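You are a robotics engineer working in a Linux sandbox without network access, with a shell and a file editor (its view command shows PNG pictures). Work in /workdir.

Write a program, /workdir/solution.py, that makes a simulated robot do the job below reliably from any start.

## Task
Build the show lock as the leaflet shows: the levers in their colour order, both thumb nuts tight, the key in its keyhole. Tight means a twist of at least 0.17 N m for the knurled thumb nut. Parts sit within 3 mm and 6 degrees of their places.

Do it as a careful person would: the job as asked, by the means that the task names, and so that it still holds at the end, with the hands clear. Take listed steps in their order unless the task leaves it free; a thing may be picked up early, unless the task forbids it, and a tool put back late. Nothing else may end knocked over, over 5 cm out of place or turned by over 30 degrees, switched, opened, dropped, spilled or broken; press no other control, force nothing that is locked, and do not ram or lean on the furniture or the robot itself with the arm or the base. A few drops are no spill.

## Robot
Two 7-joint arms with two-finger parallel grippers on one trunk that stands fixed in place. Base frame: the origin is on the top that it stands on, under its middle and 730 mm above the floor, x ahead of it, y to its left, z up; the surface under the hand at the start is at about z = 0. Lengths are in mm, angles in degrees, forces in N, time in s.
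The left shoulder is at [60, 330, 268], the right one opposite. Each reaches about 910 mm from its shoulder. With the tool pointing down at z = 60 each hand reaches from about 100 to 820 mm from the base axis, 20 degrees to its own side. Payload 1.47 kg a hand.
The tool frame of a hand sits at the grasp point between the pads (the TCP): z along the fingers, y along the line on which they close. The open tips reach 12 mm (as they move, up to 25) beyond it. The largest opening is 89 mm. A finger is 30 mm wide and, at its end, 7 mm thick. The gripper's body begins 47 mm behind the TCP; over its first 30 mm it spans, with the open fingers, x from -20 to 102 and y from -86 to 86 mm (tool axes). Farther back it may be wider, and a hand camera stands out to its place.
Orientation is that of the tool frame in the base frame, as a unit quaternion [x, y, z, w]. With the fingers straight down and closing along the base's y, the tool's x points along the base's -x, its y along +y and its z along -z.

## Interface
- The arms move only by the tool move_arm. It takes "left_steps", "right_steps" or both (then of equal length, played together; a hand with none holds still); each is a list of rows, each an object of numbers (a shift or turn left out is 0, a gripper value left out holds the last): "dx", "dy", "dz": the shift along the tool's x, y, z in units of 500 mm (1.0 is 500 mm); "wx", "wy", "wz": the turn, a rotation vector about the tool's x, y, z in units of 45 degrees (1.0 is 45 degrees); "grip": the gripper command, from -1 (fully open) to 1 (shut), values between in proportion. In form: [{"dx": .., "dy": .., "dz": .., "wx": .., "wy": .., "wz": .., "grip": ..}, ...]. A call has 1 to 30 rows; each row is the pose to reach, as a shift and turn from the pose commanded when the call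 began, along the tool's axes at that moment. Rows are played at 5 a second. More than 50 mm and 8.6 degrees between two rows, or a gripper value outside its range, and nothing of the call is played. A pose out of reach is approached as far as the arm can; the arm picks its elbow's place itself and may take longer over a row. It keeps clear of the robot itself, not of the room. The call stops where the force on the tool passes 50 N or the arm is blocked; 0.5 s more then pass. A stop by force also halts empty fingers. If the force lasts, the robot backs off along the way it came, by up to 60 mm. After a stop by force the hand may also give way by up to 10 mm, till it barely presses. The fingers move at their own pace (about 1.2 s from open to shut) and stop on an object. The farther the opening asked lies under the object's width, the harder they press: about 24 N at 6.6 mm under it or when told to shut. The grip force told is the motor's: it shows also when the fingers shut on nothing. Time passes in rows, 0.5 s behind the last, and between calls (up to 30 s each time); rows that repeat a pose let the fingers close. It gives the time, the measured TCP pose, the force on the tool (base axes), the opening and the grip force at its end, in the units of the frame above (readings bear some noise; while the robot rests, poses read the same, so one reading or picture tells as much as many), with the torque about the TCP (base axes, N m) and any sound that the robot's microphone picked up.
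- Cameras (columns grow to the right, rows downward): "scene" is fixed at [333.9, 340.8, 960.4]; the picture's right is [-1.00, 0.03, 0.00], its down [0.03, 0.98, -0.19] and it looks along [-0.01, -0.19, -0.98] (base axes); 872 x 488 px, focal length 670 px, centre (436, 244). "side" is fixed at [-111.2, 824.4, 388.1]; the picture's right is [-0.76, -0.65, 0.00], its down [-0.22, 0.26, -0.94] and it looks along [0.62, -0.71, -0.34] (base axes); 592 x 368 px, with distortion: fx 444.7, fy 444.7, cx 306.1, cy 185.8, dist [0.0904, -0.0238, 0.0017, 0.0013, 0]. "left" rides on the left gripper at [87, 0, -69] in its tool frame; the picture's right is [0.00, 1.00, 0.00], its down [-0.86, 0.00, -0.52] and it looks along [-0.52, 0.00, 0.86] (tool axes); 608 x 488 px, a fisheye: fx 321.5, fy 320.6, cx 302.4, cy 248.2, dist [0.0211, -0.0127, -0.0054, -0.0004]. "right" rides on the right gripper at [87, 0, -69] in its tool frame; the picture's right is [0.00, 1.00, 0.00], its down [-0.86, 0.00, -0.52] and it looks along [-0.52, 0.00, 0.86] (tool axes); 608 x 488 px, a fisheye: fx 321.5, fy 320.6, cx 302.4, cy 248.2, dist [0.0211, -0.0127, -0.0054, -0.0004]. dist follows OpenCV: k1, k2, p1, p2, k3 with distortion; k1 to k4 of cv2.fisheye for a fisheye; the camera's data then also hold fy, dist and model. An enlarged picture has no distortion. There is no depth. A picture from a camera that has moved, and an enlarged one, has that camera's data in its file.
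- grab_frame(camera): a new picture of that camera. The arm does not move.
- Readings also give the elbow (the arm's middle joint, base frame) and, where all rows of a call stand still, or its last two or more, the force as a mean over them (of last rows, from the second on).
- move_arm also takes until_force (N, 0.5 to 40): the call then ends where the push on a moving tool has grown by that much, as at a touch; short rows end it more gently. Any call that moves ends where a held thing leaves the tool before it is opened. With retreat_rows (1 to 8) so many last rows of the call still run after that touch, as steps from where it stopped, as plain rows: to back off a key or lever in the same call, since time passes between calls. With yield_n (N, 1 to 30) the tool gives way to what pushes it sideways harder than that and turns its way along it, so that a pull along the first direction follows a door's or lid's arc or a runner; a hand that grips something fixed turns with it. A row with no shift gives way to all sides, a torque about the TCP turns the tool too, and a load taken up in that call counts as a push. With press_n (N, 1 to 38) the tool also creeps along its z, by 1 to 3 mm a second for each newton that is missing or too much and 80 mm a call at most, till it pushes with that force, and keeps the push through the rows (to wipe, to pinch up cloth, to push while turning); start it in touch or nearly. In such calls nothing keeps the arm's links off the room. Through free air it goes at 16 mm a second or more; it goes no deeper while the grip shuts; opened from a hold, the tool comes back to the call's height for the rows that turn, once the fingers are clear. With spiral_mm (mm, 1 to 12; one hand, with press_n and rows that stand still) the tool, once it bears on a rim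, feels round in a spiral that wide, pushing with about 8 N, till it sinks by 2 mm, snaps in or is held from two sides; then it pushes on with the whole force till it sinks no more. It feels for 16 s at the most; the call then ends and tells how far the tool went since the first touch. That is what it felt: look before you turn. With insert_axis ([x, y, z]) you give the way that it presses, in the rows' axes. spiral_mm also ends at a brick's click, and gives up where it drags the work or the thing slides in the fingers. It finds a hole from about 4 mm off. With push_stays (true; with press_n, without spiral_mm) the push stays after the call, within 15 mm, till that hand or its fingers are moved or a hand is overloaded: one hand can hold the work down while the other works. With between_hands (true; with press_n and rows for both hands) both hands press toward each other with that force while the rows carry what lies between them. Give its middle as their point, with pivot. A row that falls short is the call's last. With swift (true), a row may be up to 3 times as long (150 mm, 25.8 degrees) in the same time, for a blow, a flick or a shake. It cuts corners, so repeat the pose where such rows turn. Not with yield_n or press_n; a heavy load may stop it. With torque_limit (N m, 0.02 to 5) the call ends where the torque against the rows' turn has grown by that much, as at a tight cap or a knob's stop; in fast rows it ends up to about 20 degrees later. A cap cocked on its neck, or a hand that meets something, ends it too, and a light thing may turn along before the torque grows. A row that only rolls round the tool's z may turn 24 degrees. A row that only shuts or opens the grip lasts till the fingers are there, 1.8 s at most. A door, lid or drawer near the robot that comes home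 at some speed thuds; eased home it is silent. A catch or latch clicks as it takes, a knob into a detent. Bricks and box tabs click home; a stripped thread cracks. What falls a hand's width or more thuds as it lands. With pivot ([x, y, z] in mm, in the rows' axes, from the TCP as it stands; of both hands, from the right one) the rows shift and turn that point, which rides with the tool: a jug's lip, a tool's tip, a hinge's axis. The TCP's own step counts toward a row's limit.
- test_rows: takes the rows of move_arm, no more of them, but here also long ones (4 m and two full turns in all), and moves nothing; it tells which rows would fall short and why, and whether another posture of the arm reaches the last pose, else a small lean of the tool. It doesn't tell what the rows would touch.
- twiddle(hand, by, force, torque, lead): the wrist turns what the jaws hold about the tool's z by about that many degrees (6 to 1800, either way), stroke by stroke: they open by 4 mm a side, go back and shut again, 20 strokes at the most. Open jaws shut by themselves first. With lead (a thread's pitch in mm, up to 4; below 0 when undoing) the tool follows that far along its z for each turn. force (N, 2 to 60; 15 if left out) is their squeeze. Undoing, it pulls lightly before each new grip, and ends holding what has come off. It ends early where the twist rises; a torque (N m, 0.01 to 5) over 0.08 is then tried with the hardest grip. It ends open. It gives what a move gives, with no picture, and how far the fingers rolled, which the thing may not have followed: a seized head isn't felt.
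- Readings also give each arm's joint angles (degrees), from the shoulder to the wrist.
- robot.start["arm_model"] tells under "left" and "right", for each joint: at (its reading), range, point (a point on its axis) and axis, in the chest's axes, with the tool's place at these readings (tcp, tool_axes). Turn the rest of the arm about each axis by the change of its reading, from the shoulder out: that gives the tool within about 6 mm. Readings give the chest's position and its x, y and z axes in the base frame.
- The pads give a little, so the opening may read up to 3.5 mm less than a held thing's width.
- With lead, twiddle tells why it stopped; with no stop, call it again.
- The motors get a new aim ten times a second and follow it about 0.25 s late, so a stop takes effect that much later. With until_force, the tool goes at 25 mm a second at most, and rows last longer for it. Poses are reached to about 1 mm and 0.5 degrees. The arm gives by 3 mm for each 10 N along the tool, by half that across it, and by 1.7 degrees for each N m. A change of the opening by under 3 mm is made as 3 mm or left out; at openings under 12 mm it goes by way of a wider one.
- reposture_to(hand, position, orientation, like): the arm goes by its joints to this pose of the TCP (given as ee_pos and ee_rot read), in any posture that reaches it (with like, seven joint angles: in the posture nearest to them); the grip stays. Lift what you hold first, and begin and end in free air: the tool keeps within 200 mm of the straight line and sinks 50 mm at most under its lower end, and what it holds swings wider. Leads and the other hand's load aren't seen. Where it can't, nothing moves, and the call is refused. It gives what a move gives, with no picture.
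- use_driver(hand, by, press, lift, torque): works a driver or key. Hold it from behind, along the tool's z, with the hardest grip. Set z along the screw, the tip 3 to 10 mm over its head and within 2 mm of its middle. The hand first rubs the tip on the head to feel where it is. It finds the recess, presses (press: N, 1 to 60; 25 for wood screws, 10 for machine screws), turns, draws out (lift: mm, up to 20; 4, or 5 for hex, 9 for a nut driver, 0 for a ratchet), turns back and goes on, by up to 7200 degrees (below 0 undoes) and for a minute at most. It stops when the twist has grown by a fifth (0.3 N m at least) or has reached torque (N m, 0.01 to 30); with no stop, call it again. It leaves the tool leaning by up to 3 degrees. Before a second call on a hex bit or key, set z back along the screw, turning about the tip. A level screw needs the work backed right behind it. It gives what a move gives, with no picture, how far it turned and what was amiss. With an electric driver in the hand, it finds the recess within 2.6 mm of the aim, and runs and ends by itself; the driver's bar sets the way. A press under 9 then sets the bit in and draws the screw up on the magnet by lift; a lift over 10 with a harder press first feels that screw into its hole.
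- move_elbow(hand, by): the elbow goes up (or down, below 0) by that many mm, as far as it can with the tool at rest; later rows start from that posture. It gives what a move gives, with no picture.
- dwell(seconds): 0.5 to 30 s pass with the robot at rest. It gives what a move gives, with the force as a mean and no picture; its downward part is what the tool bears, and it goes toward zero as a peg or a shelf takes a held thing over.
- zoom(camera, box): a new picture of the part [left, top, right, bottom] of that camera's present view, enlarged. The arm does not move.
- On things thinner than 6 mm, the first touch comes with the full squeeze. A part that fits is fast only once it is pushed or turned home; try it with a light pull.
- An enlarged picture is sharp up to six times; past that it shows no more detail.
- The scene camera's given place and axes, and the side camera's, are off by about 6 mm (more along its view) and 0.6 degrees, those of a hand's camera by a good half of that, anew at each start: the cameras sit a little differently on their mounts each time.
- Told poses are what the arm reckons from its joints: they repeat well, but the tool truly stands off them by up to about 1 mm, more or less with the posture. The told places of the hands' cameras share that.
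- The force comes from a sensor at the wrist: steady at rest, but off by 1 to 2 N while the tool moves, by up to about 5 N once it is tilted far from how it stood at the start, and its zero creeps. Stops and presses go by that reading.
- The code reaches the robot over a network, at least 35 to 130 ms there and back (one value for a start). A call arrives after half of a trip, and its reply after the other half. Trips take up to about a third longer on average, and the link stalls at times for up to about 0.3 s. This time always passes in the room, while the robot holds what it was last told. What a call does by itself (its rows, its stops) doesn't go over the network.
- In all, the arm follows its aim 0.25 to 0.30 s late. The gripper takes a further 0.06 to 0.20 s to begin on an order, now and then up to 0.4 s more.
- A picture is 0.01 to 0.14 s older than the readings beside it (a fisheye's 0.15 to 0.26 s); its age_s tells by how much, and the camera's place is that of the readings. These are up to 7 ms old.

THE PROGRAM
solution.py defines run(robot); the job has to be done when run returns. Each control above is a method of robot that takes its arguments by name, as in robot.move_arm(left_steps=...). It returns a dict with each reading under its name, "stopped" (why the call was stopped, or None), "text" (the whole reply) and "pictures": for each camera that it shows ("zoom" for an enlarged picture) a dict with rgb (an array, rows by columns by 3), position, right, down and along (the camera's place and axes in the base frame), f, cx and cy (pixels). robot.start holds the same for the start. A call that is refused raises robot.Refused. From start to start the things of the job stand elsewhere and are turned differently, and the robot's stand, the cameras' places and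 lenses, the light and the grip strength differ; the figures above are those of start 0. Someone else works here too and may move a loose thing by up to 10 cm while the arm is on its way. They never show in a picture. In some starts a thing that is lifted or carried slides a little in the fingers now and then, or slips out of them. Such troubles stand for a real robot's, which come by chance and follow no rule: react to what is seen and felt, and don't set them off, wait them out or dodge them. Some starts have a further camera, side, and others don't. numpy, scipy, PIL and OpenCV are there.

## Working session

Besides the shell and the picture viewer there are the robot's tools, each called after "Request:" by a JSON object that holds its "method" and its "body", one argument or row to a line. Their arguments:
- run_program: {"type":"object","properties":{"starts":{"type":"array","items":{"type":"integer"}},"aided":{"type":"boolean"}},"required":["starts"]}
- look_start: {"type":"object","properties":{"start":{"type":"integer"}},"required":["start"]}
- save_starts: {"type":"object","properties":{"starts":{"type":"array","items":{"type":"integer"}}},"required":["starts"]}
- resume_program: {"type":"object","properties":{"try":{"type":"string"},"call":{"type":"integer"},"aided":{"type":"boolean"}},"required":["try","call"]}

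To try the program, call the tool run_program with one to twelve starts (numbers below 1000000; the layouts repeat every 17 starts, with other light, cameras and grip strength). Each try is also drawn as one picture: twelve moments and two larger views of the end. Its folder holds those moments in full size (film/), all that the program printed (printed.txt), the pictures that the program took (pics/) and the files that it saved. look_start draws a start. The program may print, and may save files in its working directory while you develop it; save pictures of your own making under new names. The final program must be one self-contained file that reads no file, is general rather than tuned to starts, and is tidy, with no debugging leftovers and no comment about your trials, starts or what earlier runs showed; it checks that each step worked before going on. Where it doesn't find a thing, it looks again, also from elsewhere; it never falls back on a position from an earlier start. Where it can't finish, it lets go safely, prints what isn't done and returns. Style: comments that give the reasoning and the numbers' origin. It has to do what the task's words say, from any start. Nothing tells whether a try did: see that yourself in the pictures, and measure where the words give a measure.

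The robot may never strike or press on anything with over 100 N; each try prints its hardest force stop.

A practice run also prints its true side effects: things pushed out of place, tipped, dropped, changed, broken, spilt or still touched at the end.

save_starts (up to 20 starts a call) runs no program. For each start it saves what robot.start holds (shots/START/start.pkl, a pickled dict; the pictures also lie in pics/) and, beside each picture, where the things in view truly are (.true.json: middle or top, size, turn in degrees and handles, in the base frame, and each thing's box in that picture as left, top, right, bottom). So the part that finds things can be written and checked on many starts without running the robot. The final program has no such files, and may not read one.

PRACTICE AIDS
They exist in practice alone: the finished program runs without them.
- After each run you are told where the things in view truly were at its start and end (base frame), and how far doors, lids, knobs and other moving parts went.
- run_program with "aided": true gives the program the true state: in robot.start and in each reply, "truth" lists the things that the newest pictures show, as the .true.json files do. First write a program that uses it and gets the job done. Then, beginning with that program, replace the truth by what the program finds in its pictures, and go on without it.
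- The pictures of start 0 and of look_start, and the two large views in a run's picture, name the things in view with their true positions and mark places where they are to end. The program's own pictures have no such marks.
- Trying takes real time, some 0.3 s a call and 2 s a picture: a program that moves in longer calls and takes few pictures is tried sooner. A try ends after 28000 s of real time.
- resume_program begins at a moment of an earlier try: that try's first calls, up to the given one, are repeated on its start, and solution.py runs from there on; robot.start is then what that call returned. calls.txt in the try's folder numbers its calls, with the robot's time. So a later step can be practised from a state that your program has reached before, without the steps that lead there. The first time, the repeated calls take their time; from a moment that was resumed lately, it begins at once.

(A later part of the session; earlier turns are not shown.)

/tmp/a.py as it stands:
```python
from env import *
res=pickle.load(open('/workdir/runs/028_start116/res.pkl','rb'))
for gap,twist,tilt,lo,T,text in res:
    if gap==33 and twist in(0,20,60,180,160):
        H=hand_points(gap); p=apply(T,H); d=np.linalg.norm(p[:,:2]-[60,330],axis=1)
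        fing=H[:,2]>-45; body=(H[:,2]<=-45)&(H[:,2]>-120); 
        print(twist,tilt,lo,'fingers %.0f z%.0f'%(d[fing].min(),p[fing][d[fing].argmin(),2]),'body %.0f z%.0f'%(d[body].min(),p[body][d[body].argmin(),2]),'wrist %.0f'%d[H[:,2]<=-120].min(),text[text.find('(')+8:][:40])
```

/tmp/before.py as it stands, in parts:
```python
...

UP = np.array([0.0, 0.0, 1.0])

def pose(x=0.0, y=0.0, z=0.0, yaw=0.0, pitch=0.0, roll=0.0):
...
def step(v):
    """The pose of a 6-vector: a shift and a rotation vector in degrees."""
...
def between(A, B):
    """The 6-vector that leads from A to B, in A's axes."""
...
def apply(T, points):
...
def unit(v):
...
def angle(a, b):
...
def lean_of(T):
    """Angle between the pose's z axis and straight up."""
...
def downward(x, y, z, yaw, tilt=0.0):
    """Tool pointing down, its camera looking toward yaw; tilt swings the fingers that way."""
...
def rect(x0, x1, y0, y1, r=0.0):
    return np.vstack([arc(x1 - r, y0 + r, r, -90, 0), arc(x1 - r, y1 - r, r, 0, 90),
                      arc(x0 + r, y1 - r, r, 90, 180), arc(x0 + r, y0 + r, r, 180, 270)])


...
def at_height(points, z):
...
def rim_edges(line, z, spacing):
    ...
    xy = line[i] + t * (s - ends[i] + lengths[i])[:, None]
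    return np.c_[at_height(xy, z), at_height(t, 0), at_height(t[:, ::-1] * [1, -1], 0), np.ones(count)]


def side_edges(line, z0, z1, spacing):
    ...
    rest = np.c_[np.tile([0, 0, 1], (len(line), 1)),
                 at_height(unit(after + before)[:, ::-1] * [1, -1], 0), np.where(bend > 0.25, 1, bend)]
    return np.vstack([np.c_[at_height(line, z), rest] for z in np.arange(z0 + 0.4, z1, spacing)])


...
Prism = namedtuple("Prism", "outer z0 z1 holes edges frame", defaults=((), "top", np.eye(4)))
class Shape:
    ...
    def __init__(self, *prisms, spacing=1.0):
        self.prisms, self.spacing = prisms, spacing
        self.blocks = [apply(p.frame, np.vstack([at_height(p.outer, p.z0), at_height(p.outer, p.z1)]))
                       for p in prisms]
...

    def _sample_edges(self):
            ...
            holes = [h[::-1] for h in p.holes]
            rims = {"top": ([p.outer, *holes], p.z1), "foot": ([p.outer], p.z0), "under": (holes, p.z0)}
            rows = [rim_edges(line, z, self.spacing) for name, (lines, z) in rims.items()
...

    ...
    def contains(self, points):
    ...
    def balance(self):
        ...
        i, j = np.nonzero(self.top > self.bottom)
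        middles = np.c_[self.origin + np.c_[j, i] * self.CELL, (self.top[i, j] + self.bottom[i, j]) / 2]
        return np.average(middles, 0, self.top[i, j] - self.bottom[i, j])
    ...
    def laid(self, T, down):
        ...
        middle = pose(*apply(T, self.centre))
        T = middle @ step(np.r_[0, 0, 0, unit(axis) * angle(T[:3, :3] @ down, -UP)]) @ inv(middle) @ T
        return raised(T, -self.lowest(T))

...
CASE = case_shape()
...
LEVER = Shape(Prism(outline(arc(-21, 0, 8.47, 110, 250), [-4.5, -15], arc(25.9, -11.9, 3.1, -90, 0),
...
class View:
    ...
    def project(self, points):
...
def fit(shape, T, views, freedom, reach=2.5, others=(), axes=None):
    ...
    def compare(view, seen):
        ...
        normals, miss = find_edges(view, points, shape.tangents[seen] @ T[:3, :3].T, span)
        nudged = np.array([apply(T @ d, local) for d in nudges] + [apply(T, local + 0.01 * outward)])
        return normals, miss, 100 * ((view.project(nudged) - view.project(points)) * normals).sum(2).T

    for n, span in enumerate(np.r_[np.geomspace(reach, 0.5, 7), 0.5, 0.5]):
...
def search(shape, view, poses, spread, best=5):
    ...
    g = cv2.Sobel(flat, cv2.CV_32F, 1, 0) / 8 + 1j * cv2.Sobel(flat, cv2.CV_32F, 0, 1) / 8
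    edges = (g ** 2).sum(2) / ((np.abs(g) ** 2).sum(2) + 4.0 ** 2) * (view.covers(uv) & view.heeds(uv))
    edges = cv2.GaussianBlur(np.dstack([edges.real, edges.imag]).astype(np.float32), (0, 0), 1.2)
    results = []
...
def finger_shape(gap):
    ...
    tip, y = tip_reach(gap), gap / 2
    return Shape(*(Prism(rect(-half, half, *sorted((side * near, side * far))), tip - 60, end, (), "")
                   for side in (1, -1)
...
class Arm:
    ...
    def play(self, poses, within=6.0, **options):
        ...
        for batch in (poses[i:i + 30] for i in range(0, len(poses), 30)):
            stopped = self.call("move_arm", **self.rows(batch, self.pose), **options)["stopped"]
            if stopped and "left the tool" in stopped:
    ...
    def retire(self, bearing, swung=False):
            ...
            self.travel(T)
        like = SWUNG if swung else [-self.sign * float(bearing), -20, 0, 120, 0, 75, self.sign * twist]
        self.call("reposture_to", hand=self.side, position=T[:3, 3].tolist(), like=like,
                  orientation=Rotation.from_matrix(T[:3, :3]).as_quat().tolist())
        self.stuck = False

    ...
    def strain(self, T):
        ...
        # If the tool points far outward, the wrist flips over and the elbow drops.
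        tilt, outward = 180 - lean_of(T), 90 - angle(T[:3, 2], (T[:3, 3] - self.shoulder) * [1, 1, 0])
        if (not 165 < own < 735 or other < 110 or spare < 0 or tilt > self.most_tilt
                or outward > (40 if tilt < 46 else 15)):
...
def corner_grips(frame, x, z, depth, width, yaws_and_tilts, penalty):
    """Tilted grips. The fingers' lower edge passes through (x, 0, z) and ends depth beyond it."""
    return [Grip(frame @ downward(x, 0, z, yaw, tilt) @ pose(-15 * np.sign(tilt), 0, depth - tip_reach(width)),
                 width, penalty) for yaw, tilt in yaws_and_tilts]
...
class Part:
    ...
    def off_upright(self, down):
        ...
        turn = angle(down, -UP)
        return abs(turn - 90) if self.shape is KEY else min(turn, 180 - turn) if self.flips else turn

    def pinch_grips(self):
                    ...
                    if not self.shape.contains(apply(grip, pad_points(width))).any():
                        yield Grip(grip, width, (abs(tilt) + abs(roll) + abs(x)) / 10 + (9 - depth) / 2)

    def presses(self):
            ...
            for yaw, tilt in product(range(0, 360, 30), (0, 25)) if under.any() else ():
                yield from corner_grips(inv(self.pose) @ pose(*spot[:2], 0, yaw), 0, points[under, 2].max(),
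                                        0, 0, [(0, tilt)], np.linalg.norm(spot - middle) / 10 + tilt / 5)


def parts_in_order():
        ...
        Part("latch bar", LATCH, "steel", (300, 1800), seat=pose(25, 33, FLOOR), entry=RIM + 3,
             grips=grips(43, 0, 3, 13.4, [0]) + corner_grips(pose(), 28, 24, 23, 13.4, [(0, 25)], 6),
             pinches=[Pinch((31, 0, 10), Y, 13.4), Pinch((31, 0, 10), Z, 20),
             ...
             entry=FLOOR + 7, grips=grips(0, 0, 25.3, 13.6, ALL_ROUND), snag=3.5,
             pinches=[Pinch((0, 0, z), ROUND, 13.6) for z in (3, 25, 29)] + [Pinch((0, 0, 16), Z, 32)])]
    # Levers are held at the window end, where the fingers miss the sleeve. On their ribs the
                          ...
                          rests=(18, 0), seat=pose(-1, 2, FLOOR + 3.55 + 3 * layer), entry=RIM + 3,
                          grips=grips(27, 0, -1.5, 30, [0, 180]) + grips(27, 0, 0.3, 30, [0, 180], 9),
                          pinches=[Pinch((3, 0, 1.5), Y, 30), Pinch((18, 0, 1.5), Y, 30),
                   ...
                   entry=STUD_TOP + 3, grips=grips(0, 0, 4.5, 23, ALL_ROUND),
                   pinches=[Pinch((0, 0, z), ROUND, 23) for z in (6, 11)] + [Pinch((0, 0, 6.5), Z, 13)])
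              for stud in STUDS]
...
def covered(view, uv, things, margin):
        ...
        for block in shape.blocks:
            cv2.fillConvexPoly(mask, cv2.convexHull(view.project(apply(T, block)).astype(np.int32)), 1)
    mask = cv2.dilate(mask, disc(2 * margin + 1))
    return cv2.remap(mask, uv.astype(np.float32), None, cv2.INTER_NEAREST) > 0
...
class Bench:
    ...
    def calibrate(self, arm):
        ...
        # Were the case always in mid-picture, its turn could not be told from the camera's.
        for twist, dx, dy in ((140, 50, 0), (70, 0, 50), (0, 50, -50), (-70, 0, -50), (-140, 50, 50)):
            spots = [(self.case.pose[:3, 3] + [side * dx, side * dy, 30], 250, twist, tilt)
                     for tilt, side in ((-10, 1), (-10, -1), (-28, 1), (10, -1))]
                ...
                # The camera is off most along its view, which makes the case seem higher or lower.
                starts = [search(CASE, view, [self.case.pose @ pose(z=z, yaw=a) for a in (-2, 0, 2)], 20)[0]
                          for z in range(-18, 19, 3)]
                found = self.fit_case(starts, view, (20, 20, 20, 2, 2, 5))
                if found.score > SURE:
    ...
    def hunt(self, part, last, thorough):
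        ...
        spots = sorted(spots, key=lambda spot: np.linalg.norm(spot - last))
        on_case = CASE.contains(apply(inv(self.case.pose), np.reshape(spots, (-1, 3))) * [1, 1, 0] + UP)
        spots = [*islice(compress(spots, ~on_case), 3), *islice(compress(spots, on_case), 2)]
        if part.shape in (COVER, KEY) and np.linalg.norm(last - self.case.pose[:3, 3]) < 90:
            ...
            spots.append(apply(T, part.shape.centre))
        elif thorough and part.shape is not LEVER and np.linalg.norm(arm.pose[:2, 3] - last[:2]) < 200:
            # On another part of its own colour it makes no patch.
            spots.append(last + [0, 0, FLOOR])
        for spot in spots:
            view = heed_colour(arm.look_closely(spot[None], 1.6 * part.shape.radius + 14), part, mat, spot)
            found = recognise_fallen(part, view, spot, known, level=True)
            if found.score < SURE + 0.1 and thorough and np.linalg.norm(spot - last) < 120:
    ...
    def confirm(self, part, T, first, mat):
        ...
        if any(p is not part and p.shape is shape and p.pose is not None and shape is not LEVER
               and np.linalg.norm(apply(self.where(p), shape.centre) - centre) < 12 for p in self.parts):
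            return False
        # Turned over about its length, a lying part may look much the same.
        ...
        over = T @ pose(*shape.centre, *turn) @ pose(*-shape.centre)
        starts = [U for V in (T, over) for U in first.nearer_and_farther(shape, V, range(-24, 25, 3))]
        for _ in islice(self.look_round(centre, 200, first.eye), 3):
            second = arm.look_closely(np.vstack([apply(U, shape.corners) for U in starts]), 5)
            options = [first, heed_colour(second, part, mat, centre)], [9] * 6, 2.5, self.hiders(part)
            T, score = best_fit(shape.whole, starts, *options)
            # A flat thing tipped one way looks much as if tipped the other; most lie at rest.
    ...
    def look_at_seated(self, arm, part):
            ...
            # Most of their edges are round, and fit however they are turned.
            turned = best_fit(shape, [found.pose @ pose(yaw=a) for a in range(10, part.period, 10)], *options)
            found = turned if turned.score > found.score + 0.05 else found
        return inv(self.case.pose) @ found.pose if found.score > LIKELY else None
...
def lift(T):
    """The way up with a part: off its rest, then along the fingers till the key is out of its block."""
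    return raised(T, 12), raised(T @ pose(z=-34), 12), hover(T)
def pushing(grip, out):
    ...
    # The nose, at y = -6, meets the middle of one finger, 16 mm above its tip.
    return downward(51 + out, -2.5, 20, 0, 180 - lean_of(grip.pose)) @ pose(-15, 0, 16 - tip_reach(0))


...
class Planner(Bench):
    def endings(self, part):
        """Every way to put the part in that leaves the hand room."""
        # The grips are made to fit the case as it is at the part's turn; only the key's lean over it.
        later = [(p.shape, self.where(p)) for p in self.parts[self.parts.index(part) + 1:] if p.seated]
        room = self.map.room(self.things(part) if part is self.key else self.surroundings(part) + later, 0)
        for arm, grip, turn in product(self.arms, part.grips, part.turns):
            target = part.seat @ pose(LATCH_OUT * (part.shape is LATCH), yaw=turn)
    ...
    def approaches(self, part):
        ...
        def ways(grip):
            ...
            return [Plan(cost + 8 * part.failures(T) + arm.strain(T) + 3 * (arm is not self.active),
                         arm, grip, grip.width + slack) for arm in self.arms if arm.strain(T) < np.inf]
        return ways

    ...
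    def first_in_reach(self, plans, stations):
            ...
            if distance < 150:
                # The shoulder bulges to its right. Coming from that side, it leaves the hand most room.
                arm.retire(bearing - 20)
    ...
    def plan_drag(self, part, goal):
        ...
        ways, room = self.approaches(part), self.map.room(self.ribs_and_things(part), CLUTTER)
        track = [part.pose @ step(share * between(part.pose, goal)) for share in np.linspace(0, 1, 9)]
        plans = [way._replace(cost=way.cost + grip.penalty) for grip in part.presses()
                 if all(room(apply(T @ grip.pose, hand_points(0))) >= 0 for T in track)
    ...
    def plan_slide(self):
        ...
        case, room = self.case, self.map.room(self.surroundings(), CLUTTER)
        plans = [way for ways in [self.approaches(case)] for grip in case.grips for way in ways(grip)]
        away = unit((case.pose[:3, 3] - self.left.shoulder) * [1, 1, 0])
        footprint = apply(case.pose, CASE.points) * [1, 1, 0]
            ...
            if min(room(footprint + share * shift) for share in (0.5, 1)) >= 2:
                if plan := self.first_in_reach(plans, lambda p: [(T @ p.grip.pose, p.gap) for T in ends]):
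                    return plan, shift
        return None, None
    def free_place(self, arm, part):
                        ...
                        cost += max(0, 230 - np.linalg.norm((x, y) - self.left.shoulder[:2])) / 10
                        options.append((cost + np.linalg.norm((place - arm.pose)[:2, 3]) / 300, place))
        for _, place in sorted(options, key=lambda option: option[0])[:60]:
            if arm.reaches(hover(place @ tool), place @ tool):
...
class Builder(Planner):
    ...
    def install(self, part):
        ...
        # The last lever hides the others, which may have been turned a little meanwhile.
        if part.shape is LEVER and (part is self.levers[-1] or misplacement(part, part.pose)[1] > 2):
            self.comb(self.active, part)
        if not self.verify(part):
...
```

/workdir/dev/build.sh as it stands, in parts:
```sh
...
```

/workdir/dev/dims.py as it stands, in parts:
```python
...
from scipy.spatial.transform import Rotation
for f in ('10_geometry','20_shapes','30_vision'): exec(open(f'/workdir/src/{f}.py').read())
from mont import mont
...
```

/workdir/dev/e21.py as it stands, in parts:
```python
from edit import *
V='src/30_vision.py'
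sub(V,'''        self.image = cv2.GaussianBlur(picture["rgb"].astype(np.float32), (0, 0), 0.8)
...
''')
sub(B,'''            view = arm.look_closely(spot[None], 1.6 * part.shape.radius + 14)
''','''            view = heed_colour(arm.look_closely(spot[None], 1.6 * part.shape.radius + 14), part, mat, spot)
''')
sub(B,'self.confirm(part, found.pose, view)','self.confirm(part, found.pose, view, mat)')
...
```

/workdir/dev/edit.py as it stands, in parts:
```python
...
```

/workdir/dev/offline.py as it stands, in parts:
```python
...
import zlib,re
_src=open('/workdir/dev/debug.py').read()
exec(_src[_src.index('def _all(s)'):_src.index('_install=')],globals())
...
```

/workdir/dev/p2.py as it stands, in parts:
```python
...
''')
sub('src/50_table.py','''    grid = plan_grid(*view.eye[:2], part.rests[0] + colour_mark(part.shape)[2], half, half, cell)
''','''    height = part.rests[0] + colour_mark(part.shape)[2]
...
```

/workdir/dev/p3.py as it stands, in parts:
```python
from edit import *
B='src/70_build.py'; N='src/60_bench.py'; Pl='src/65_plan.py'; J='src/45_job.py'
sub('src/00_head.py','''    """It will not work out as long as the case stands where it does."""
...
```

```bash
cd /workdir && cat > /tmp/wrap.py <<'EOF'
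import sys,glob,ast
# (file, line, fragment before which to break, fragment after whose end the continuation aligns)
B=[('20_shapes',40,'np.ones(count)]','np.c_['),
('20_shapes',50,'np.where(bend',None),
('20_shapes',63,'at_height(p.outer, p.z1)','np.vstack(['),
('20_shapes',76,'"under"','rims = {'),
('20_shapes',140,'< 1.01','& ('),
('20_shapes',148,'(self.top[i, j] +','middles = np.c_['),
('30_vision',112,'+ [apply(T, local + 0.01','np.array('),
('40_arm',24,'tip - 60','Prism('),
('40_arm',206,'**self.rows','self.call('),
('45_job',22,'@ pose(-15','[Grip('),
('45_job',80,'(abs(tilt)','yield Grip('),
('45_job',98,'+ corner_grips',None),
('45_job',118,'+ [Pinch((0, 0, 16)',None),
('45_job',124,'+ grips(27, 0, 0.3',None),
('45_job',139,'+ [Pinch((0, 0, 6.5)',None),
('60_bench',91,'(0, -50, ',None),
]
from importlib import import_module
sys.path.insert(0,'/workdir/dev')
from edit import sub
def brk(f,n,frag,anchor):
    p=f'/workdir/src/{f}.py'; L=open(p).read().split('\n'); l=L[n-1]
    i=l.rindex(frag); ind=len(l)-len(l.lstrip()) if anchor is None else l.index(anchor)+len(anchor)
    L[n-1]=l[:i].rstrip()+'\n'+' '*ind+l[i:]; open(p,'w').write('\n'.join(L))
for b in sorted(B[:-1],key=lambda b:(b[0],-b[1])): brk(*b)
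S=[('20_shapes','''        T = middle @ step(np.r_[0, 0, 0, unit(axis) * angle(T[:3, :3] @ down, -UP)]) @ inv(middle) @ T
''','''        turn = step(np.r_[0, 0, 0, unit(axis) * angle(T[:3, :3] @ down, -UP)])
        T = middle @ turn @ inv(middle) @ T
'''),
('30_vision','''        return normals, miss, 100 * ((view.project(nudged) - view.project(points)) * normals).sum(2).T
''','''        shifts = view.project(nudged) - view.project(points)
        return normals, miss, 100 * (shifts * normals).sum(2).T
'''),
('30_vision','''    edges = (g ** 2).sum(2) / ((np.abs(g) ** 2).sum(2) + 4.0 ** 2) * (view.covers(uv) & view.heeds(uv))
''','''    counted = view.covers(uv) & view.heeds(uv)
    edges = (g ** 2).sum(2) / ((np.abs(g) ** 2).sum(2) + 4.0 ** 2) * counted
'''),
('40_arm','''        like = SWUNG if swung else [-self.sign * float(bearing), -20, 0, 120, 0, 75, self.sign * twist]
        self.call("reposture_to", hand=self.side, position=T[:3, 3].tolist(), like=like,
                  orientation=Rotation.from_matrix(T[:3, :3]).as_quat().tolist())
''','''        plain = [-self.sign * float(bearing), -20, 0, 120, 0, 75, self.sign * twist]
        self.call("reposture_to", hand=self.side, position=T[:3, 3].tolist(),
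                  orientation=Rotation.from_matrix(T[:3, :3]).as_quat().tolist(),
                  like=SWUNG if swung else plain)
'''),
('40_arm','''        tilt, outward = 180 - lean_of(T), 90 - angle(T[:3, 2], (T[:3, 3] - self.shoulder) * [1, 1, 0])
''','''        tilt = 180 - lean_of(T)
        outward = 90 - angle(T[:3, 2], (T[:3, 3] - self.shoulder) * [1, 1, 0])
'''),
('45_job','''        return abs(turn - 90) if self.shape is KEY else min(turn, 180 - turn) if self.flips else turn
''','''        if self.shape is KEY:
            return abs(turn - 90)
        return min(turn, 180 - turn) if self.flips else turn
'''),
('45_job','''                yield from corner_grips(inv(self.pose) @ pose(*spot[:2], 0, yaw), 0, points[under, 2].max(),
                                        0, 0, [(0, tilt)], np.linalg.norm(spot - middle) / 10 + tilt / 5)
''','''                yield from corner_grips(inv(self.pose) @ pose(*spot[:2], 0, yaw), 0,
                                        points[under, 2].max(), 0, 0, [(0, tilt)],
                                        np.linalg.norm(spot - middle) / 10 + tilt / 5)
'''),
('50_table','''            cv2.fillConvexPoly(mask, cv2.convexHull(view.project(apply(T, block)).astype(np.int32)), 1)
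''','''            corners = view.project(apply(T, block)).astype(np.int32)
            cv2.fillConvexPoly(mask, cv2.convexHull(corners), 1)
'''),
('60_bench','''(0, 50, -50), (-70, 0, -50), (-140, 50, 50)):''','''(0, 50, -50),
                              (-70, 0, -50), (-140, 50, 50)):'''),
('60_bench','''                starts = [search(CASE, view, [self.case.pose @ pose(z=z, yaw=a) for a in (-2, 0, 2)], 20)[0]
                          for z in range(-18, 19, 3)]
''','''                levels = [[self.case.pose @ pose(z=z, yaw=a) for a in (-2, 0, 2)]
                          for z in range(-18, 19, 3)]
                starts = [search(CASE, view, poses, 20)[0] for poses in levels]
'''),
('60_bench','''        on_case = CASE.contains(apply(inv(self.case.pose), np.reshape(spots, (-1, 3))) * [1, 1, 0] + UP)
''','''        local = apply(inv(self.case.pose), np.reshape(spots, (-1, 3)))
        on_case = CASE.contains(local * [1, 1, 0] + UP)
'''),
('60_bench','''        elif thorough and part.shape is not LEVER and np.linalg.norm(arm.pose[:2, 3] - last[:2]) < 200:
''','''        elif (thorough and part.shape is not LEVER
              and np.linalg.norm(arm.pose[:2, 3] - last[:2]) < 200):
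'''),
('60_bench','''            view = heed_colour(arm.look_closely(spot[None], 1.6 * part.shape.radius + 14), part, mat, spot)
''','''            view = arm.look_closely(spot[None], 1.6 * part.shape.radius + 14)
            view = heed_colour(view, part, mat, spot)
'''),
('60_bench''','''centre) < 12 for p in self.parts):''','''centre) < 12
               for p in self.parts):'''),
('60_bench','''        starts = [U for V in (T, over) for U in first.nearer''','''        starts = [U for V in (T, over)
                  for U in first.nearer'''),
('60_bench','''            options = [first, heed_colour(second, part, mat, centre)], [9] * 6, 2.5, self.hiders(part)
''','''            views = [first, heed_colour(second, part, mat, centre)]
            options = views, [9] * 6, 2.5, self.hiders(part)
'''),
('60_bench','''            turned = best_fit(shape, [found.pose @ pose(yaw=a) for a in range(10, part.period, 10)], *options)
''','''            starts = [found.pose @ pose(yaw=a) for a in range(10, part.period, 10)]
            turned = best_fit(shape, starts, *options)
'''),
('65_plan','''"""The way up with a part: off its rest, then along the fingers till the key is out of its block."""''','''"""The way up: off the rest, then along the fingers till even the key is out of its block."""'''),
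('65_plan','''    return downward(51 + out, -2.5, 20, 0, 180 - lean_of(grip.pose)) @ pose(-15, 0, 16 - tip_reach(0))
''','''    edge = downward(51 + out, -2.5, 20, 0, 180 - lean_of(grip.pose))
    return edge @ pose(-15, 0, 16 - tip_reach(0))
'''),
('65_plan','''        # The grips are made to fit the case as it is at the part's turn; only the key's lean over it.
        later = [(p.shape, self.where(p)) for p in self.parts[self.parts.index(part) + 1:] if p.seated]
        room = self.map.room(self.things(part) if part is self.key else self.surroundings(part) + later, 0)
''','''        # The grips fit the case as it is at the part's turn; only the key's may lean over it.
        later = [(p.shape, self.where(p))
                 for p in self.parts[self.parts.index(part) + 1:] if p.seated]
        things = self.things(part) if part is self.key else self.surroundings(part) + later
        room = self.map.room(things, 0)
'''),
('65_plan','''arm, grip, grip.width + slack) for arm in self.arms if arm.strain(T) < np.inf]''','''arm, grip, grip.width + slack)
                    for arm in self.arms if arm.strain(T) < np.inf]'''),
('65_plan','''# The shoulder bulges to its right. Coming from that side, it leaves the hand most room.''','''# The shoulder bulges to its right; coming from there leaves the hand most room.'''),
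('65_plan','''between(part.pose, goal)) for share in''','''between(part.pose, goal))
                 for share in'''),
('65_plan','''        plans = [way for ways in [self.approaches(case)] for grip in case.grips for way in ways(grip)]
''','''        ways = self.approaches(case)
        plans = [way for grip in case.grips for way in ways(grip)]
'''),
('65_plan','''                if plan := self.first_in_reach(plans, lambda p: [(T @ p.grip.pose, p.gap) for T in ends]):
''','''                plan = self.first_in_reach(plans, lambda p: [(T @ p.grip.pose, p.gap) for T in ends])
                if plan:
'''),
('65_plan','''                        options.append((cost + np.linalg.norm((place - arm.pose)[:2, 3]) / 300, place))
''','''                        cost += np.linalg.norm((place - arm.pose)[:2, 3]) / 300
                        options.append((cost, place))
'''),
('70_build','''        if part.shape is LEVER and (part is self.levers[-1] or misplacement(part, part.pose)[1] > 2):
''','''        if part is self.levers[-1] or part.shape is LEVER and misplacement(part, part.pose)[1] > 2:
'''),
]
for f,a,b in S: sub(f'src/{f}.py',a,b)
EOF
python3 /tmp/wrap.py && dev/build.sh && grep -n '.\{101,\}' src/*.py; diff /tmp/before.py solution.py | grep '^>' | cut -c1-120 | head -120; python3 dev/lint.py
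```

```text
2336 solution.py
src/65_plan.py:195:                plan = self.first_in_reach(plans, lambda p: [(T @ p.grip.pose, p.gap) for T in ends])
>     return np.c_[at_height(xy, z), at_height(t, 0), at_height(t[:, ::-1] * [1, -1], 0),
>                  np.ones(count)]
>                  at_height(unit(after + before)[:, ::-1] * [1, -1], 0),
>                  np.where(bend > 0.25, 1, bend)]
>         self.blocks = [apply(p.frame, np.vstack([at_height(p.outer, p.z0),
>                                                  at_height(p.outer, p.z1)]))
>             rims = {"top": ([p.outer, *holes], p.z1), "foot": ([p.outer], p.z0),
>                     "under": (holes, p.z0)}
>         seen = (across > 0.3) & (np.abs((rays * self.outward).sum(1))
>                                  < 1.01 * across * self.bend[:, 0])
>         middles = np.c_[self.origin + np.c_[j, i] * self.CELL,
>                         (self.top[i, j] + self.bottom[i, j]) / 2]
>         turn = step(np.r_[0, 0, 0, unit(axis) * angle(T[:3, :3] @ down, -UP)])
>         T = middle @ turn @ inv(middle) @ T
>         nudged = np.array([apply(T @ d, local) for d in nudges]
>                           + [apply(T, local + 0.01 * outward)])
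>         shifts = view.project(nudged) - view.project(points)
>         return normals, miss, 100 * (shifts * normals).sum(2).T
>     counted = view.covers(uv) & view.heeds(uv)
>     edges = (g ** 2).sum(2) / ((np.abs(g) ** 2).sum(2) + 4.0 ** 2) * counted
>     return Shape(*(Prism(rect(-half, half, *sorted((side * near, side * far))),
>                          tip - 60, end, (), "")
>             reply = self.call("test_rows",
>                               **self.rows([poses[i] for i in keep] + list(then), self.pose))
>         plain = [-self.sign * float(bearing), -20, 0, 120, 0, 75, self.sign * twist]
>         self.call("reposture_to", hand=self.side, position=T[:3, 3].tolist(),
>                   orientation=Rotation.from_matrix(T[:3, :3]).as_quat().tolist(),
>                   like=SWUNG if swung else plain)
>         tilt = 180 - lean_of(T)
>         outward = 90 - angle(T[:3, 2], (T[:3, 3] - self.shoulder) * [1, 1, 0])
>     return [Grip(frame @ downward(x, 0, z, yaw, tilt)
>                  @ pose(-15 * np.sign(tilt), 0, depth - tip_reach(width)),
>         if self.shape is KEY:
>             return abs(turn - 90)
>         return min(turn, 180 - turn) if self.flips else turn
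>                         yield Grip(grip, width,
>                                    (abs(tilt) + abs(roll) + abs(x)) / 10 + (9 - depth) / 2)
>                 yield from corner_grips(inv(self.pose) @ pose(*spot[:2], 0, yaw), 0,
>                                         points[under, 2].max(), 0, 0, [(0, tilt)],
>                                         np.linalg.norm(spot - middle) / 10 + tilt / 5)
>              grips=grips(43, 0, 3, 13.4, [0])
>              + corner_grips(pose(), 28, 24, 23, 13.4, [(0, 25)], 6),
>              pinches=[Pinch((0, 0, z), ROUND, 13.6) for z in (3, 25, 29)]
>              + [Pinch((0, 0, 16), Z, 32)])]
>                           grips=grips(27, 0, -1.5, 30, [0, 180])
>                           + grips(27, 0, 0.3, 30, [0, 180], 9),
>                    pinches=[Pinch((0, 0, z), ROUND, 23) for z in (6, 11)]
>                    + [Pinch((0, 0, 6.5), Z, 13)])
>             corners = view.project(apply(T, block)).astype(np.int32)
>             cv2.fillConvexPoly(mask, cv2.convexHull(corners), 1)
>         for twist, dx, dy in ((140, 50, 0), (70, 0, 50), (0, 50, -50),
>                               (-70, 0, -50), (-140, 50, 50)):
>                 levels = [[self.case.pose @ pose(z=z, yaw=a) for a in (-2, 0, 2)]
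>                 starts = [search(CASE, view, poses, 20)[0] for poses in levels]
>         local = apply(inv(self.case.pose), np.reshape(spots, (-1, 3)))
>         on_case = CASE.contains(local * [1, 1, 0] + UP)
>         elif (thorough and part.shape is not LEVER
>               and np.linalg.norm(arm.pose[:2, 3] - last[:2]) < 200):
>             view = arm.look_closely(spot[None], 1.6 * part.shape.radius + 14)
>             view = heed_colour(view, part, mat, spot)
>                and np.linalg.norm(apply(self.where(p), shape.centre) - centre) < 12
>                for p in self.parts):
>         starts = [U for V in (T, over)
>                   for U in first.nearer_and_farther(shape, V, range(-24, 25, 3))]
>             views = [first, heed_colour(second, part, mat, centre)]
>             options = views, [9] * 6, 2.5, self.hiders(part)
>             starts = [found.pose @ pose(yaw=a) for a in range(10, part.period, 10)]
>             turned = best_fit(shape, starts, *options)
>     """The way up: off the rest, then along the fingers till even the key is out of its block."""
>     edge = downward(51 + out, -2.5, 20, 0, 180 - lean_of(grip.pose))
>     return edge @ pose(-15, 0, 16 - tip_reach(0))
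>         # The grips fit the case as it is at the part's turn; only the key's may lean over it.
>         later = [(p.shape, self.where(p))
>                  for p in self.parts[self.parts.index(part) + 1:] if p.seated]
>         things = self.things(part) if part is self.key else self.surroundings(part) + later
>         room = self.map.room(things, 0)
>                          arm, grip, grip.width + slack)
>                     for arm in self.arms if arm.strain(T) < np.inf]
>                 # The shoulder bulges to its right; coming from there leaves the hand most room.
>         track = [part.pose @ step(share * between(part.pose, goal))
>                  for share in np.linspace(0, 1, 9)]
>         ways = self.approaches(case)
>         plans = [way for grip in case.grips for way in ways(grip)]
>                 plan = self.first_in_reach(plans, lambda p: [(T @ p.grip.pose, p.gap) for T in ends])
>                 if plan:
>                         cost += np.linalg.norm((place - arm.pose)[:2, 3]) / 300
>                         options.append((cost, place))
>         if part is self.levers[-1] or part.shape is LEVER and misplacement(part, part.pose)[1] > 2:
once only: []
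undefined: set()
```

```bash
cd /workdir && python3 - <<'EOF'
import sys
sys.path.insert(0,'/workdir/dev')
from edit import sub
sub('src/65_plan.py','''                plan = self.first_in_reach(plans, lambda p: [(T @ p.grip.pose, p.gap) for T in ends])
                if plan:
''','''                if plan := self.first_in_reach(
                        plans, lambda p: [(T @ p.grip.pose, p.gap) for T in ends]):
''')
EOF
dev/build.sh && python3 dev/lint.py && python3 -c "import solution; print('ok')" && rm -rf __pycache__ && cp src/*.py keep/src_030/ && cp solution.py keep/solution_030.py
```

```text
2336 solution.py
once only: []
undefined: set()
ok
```

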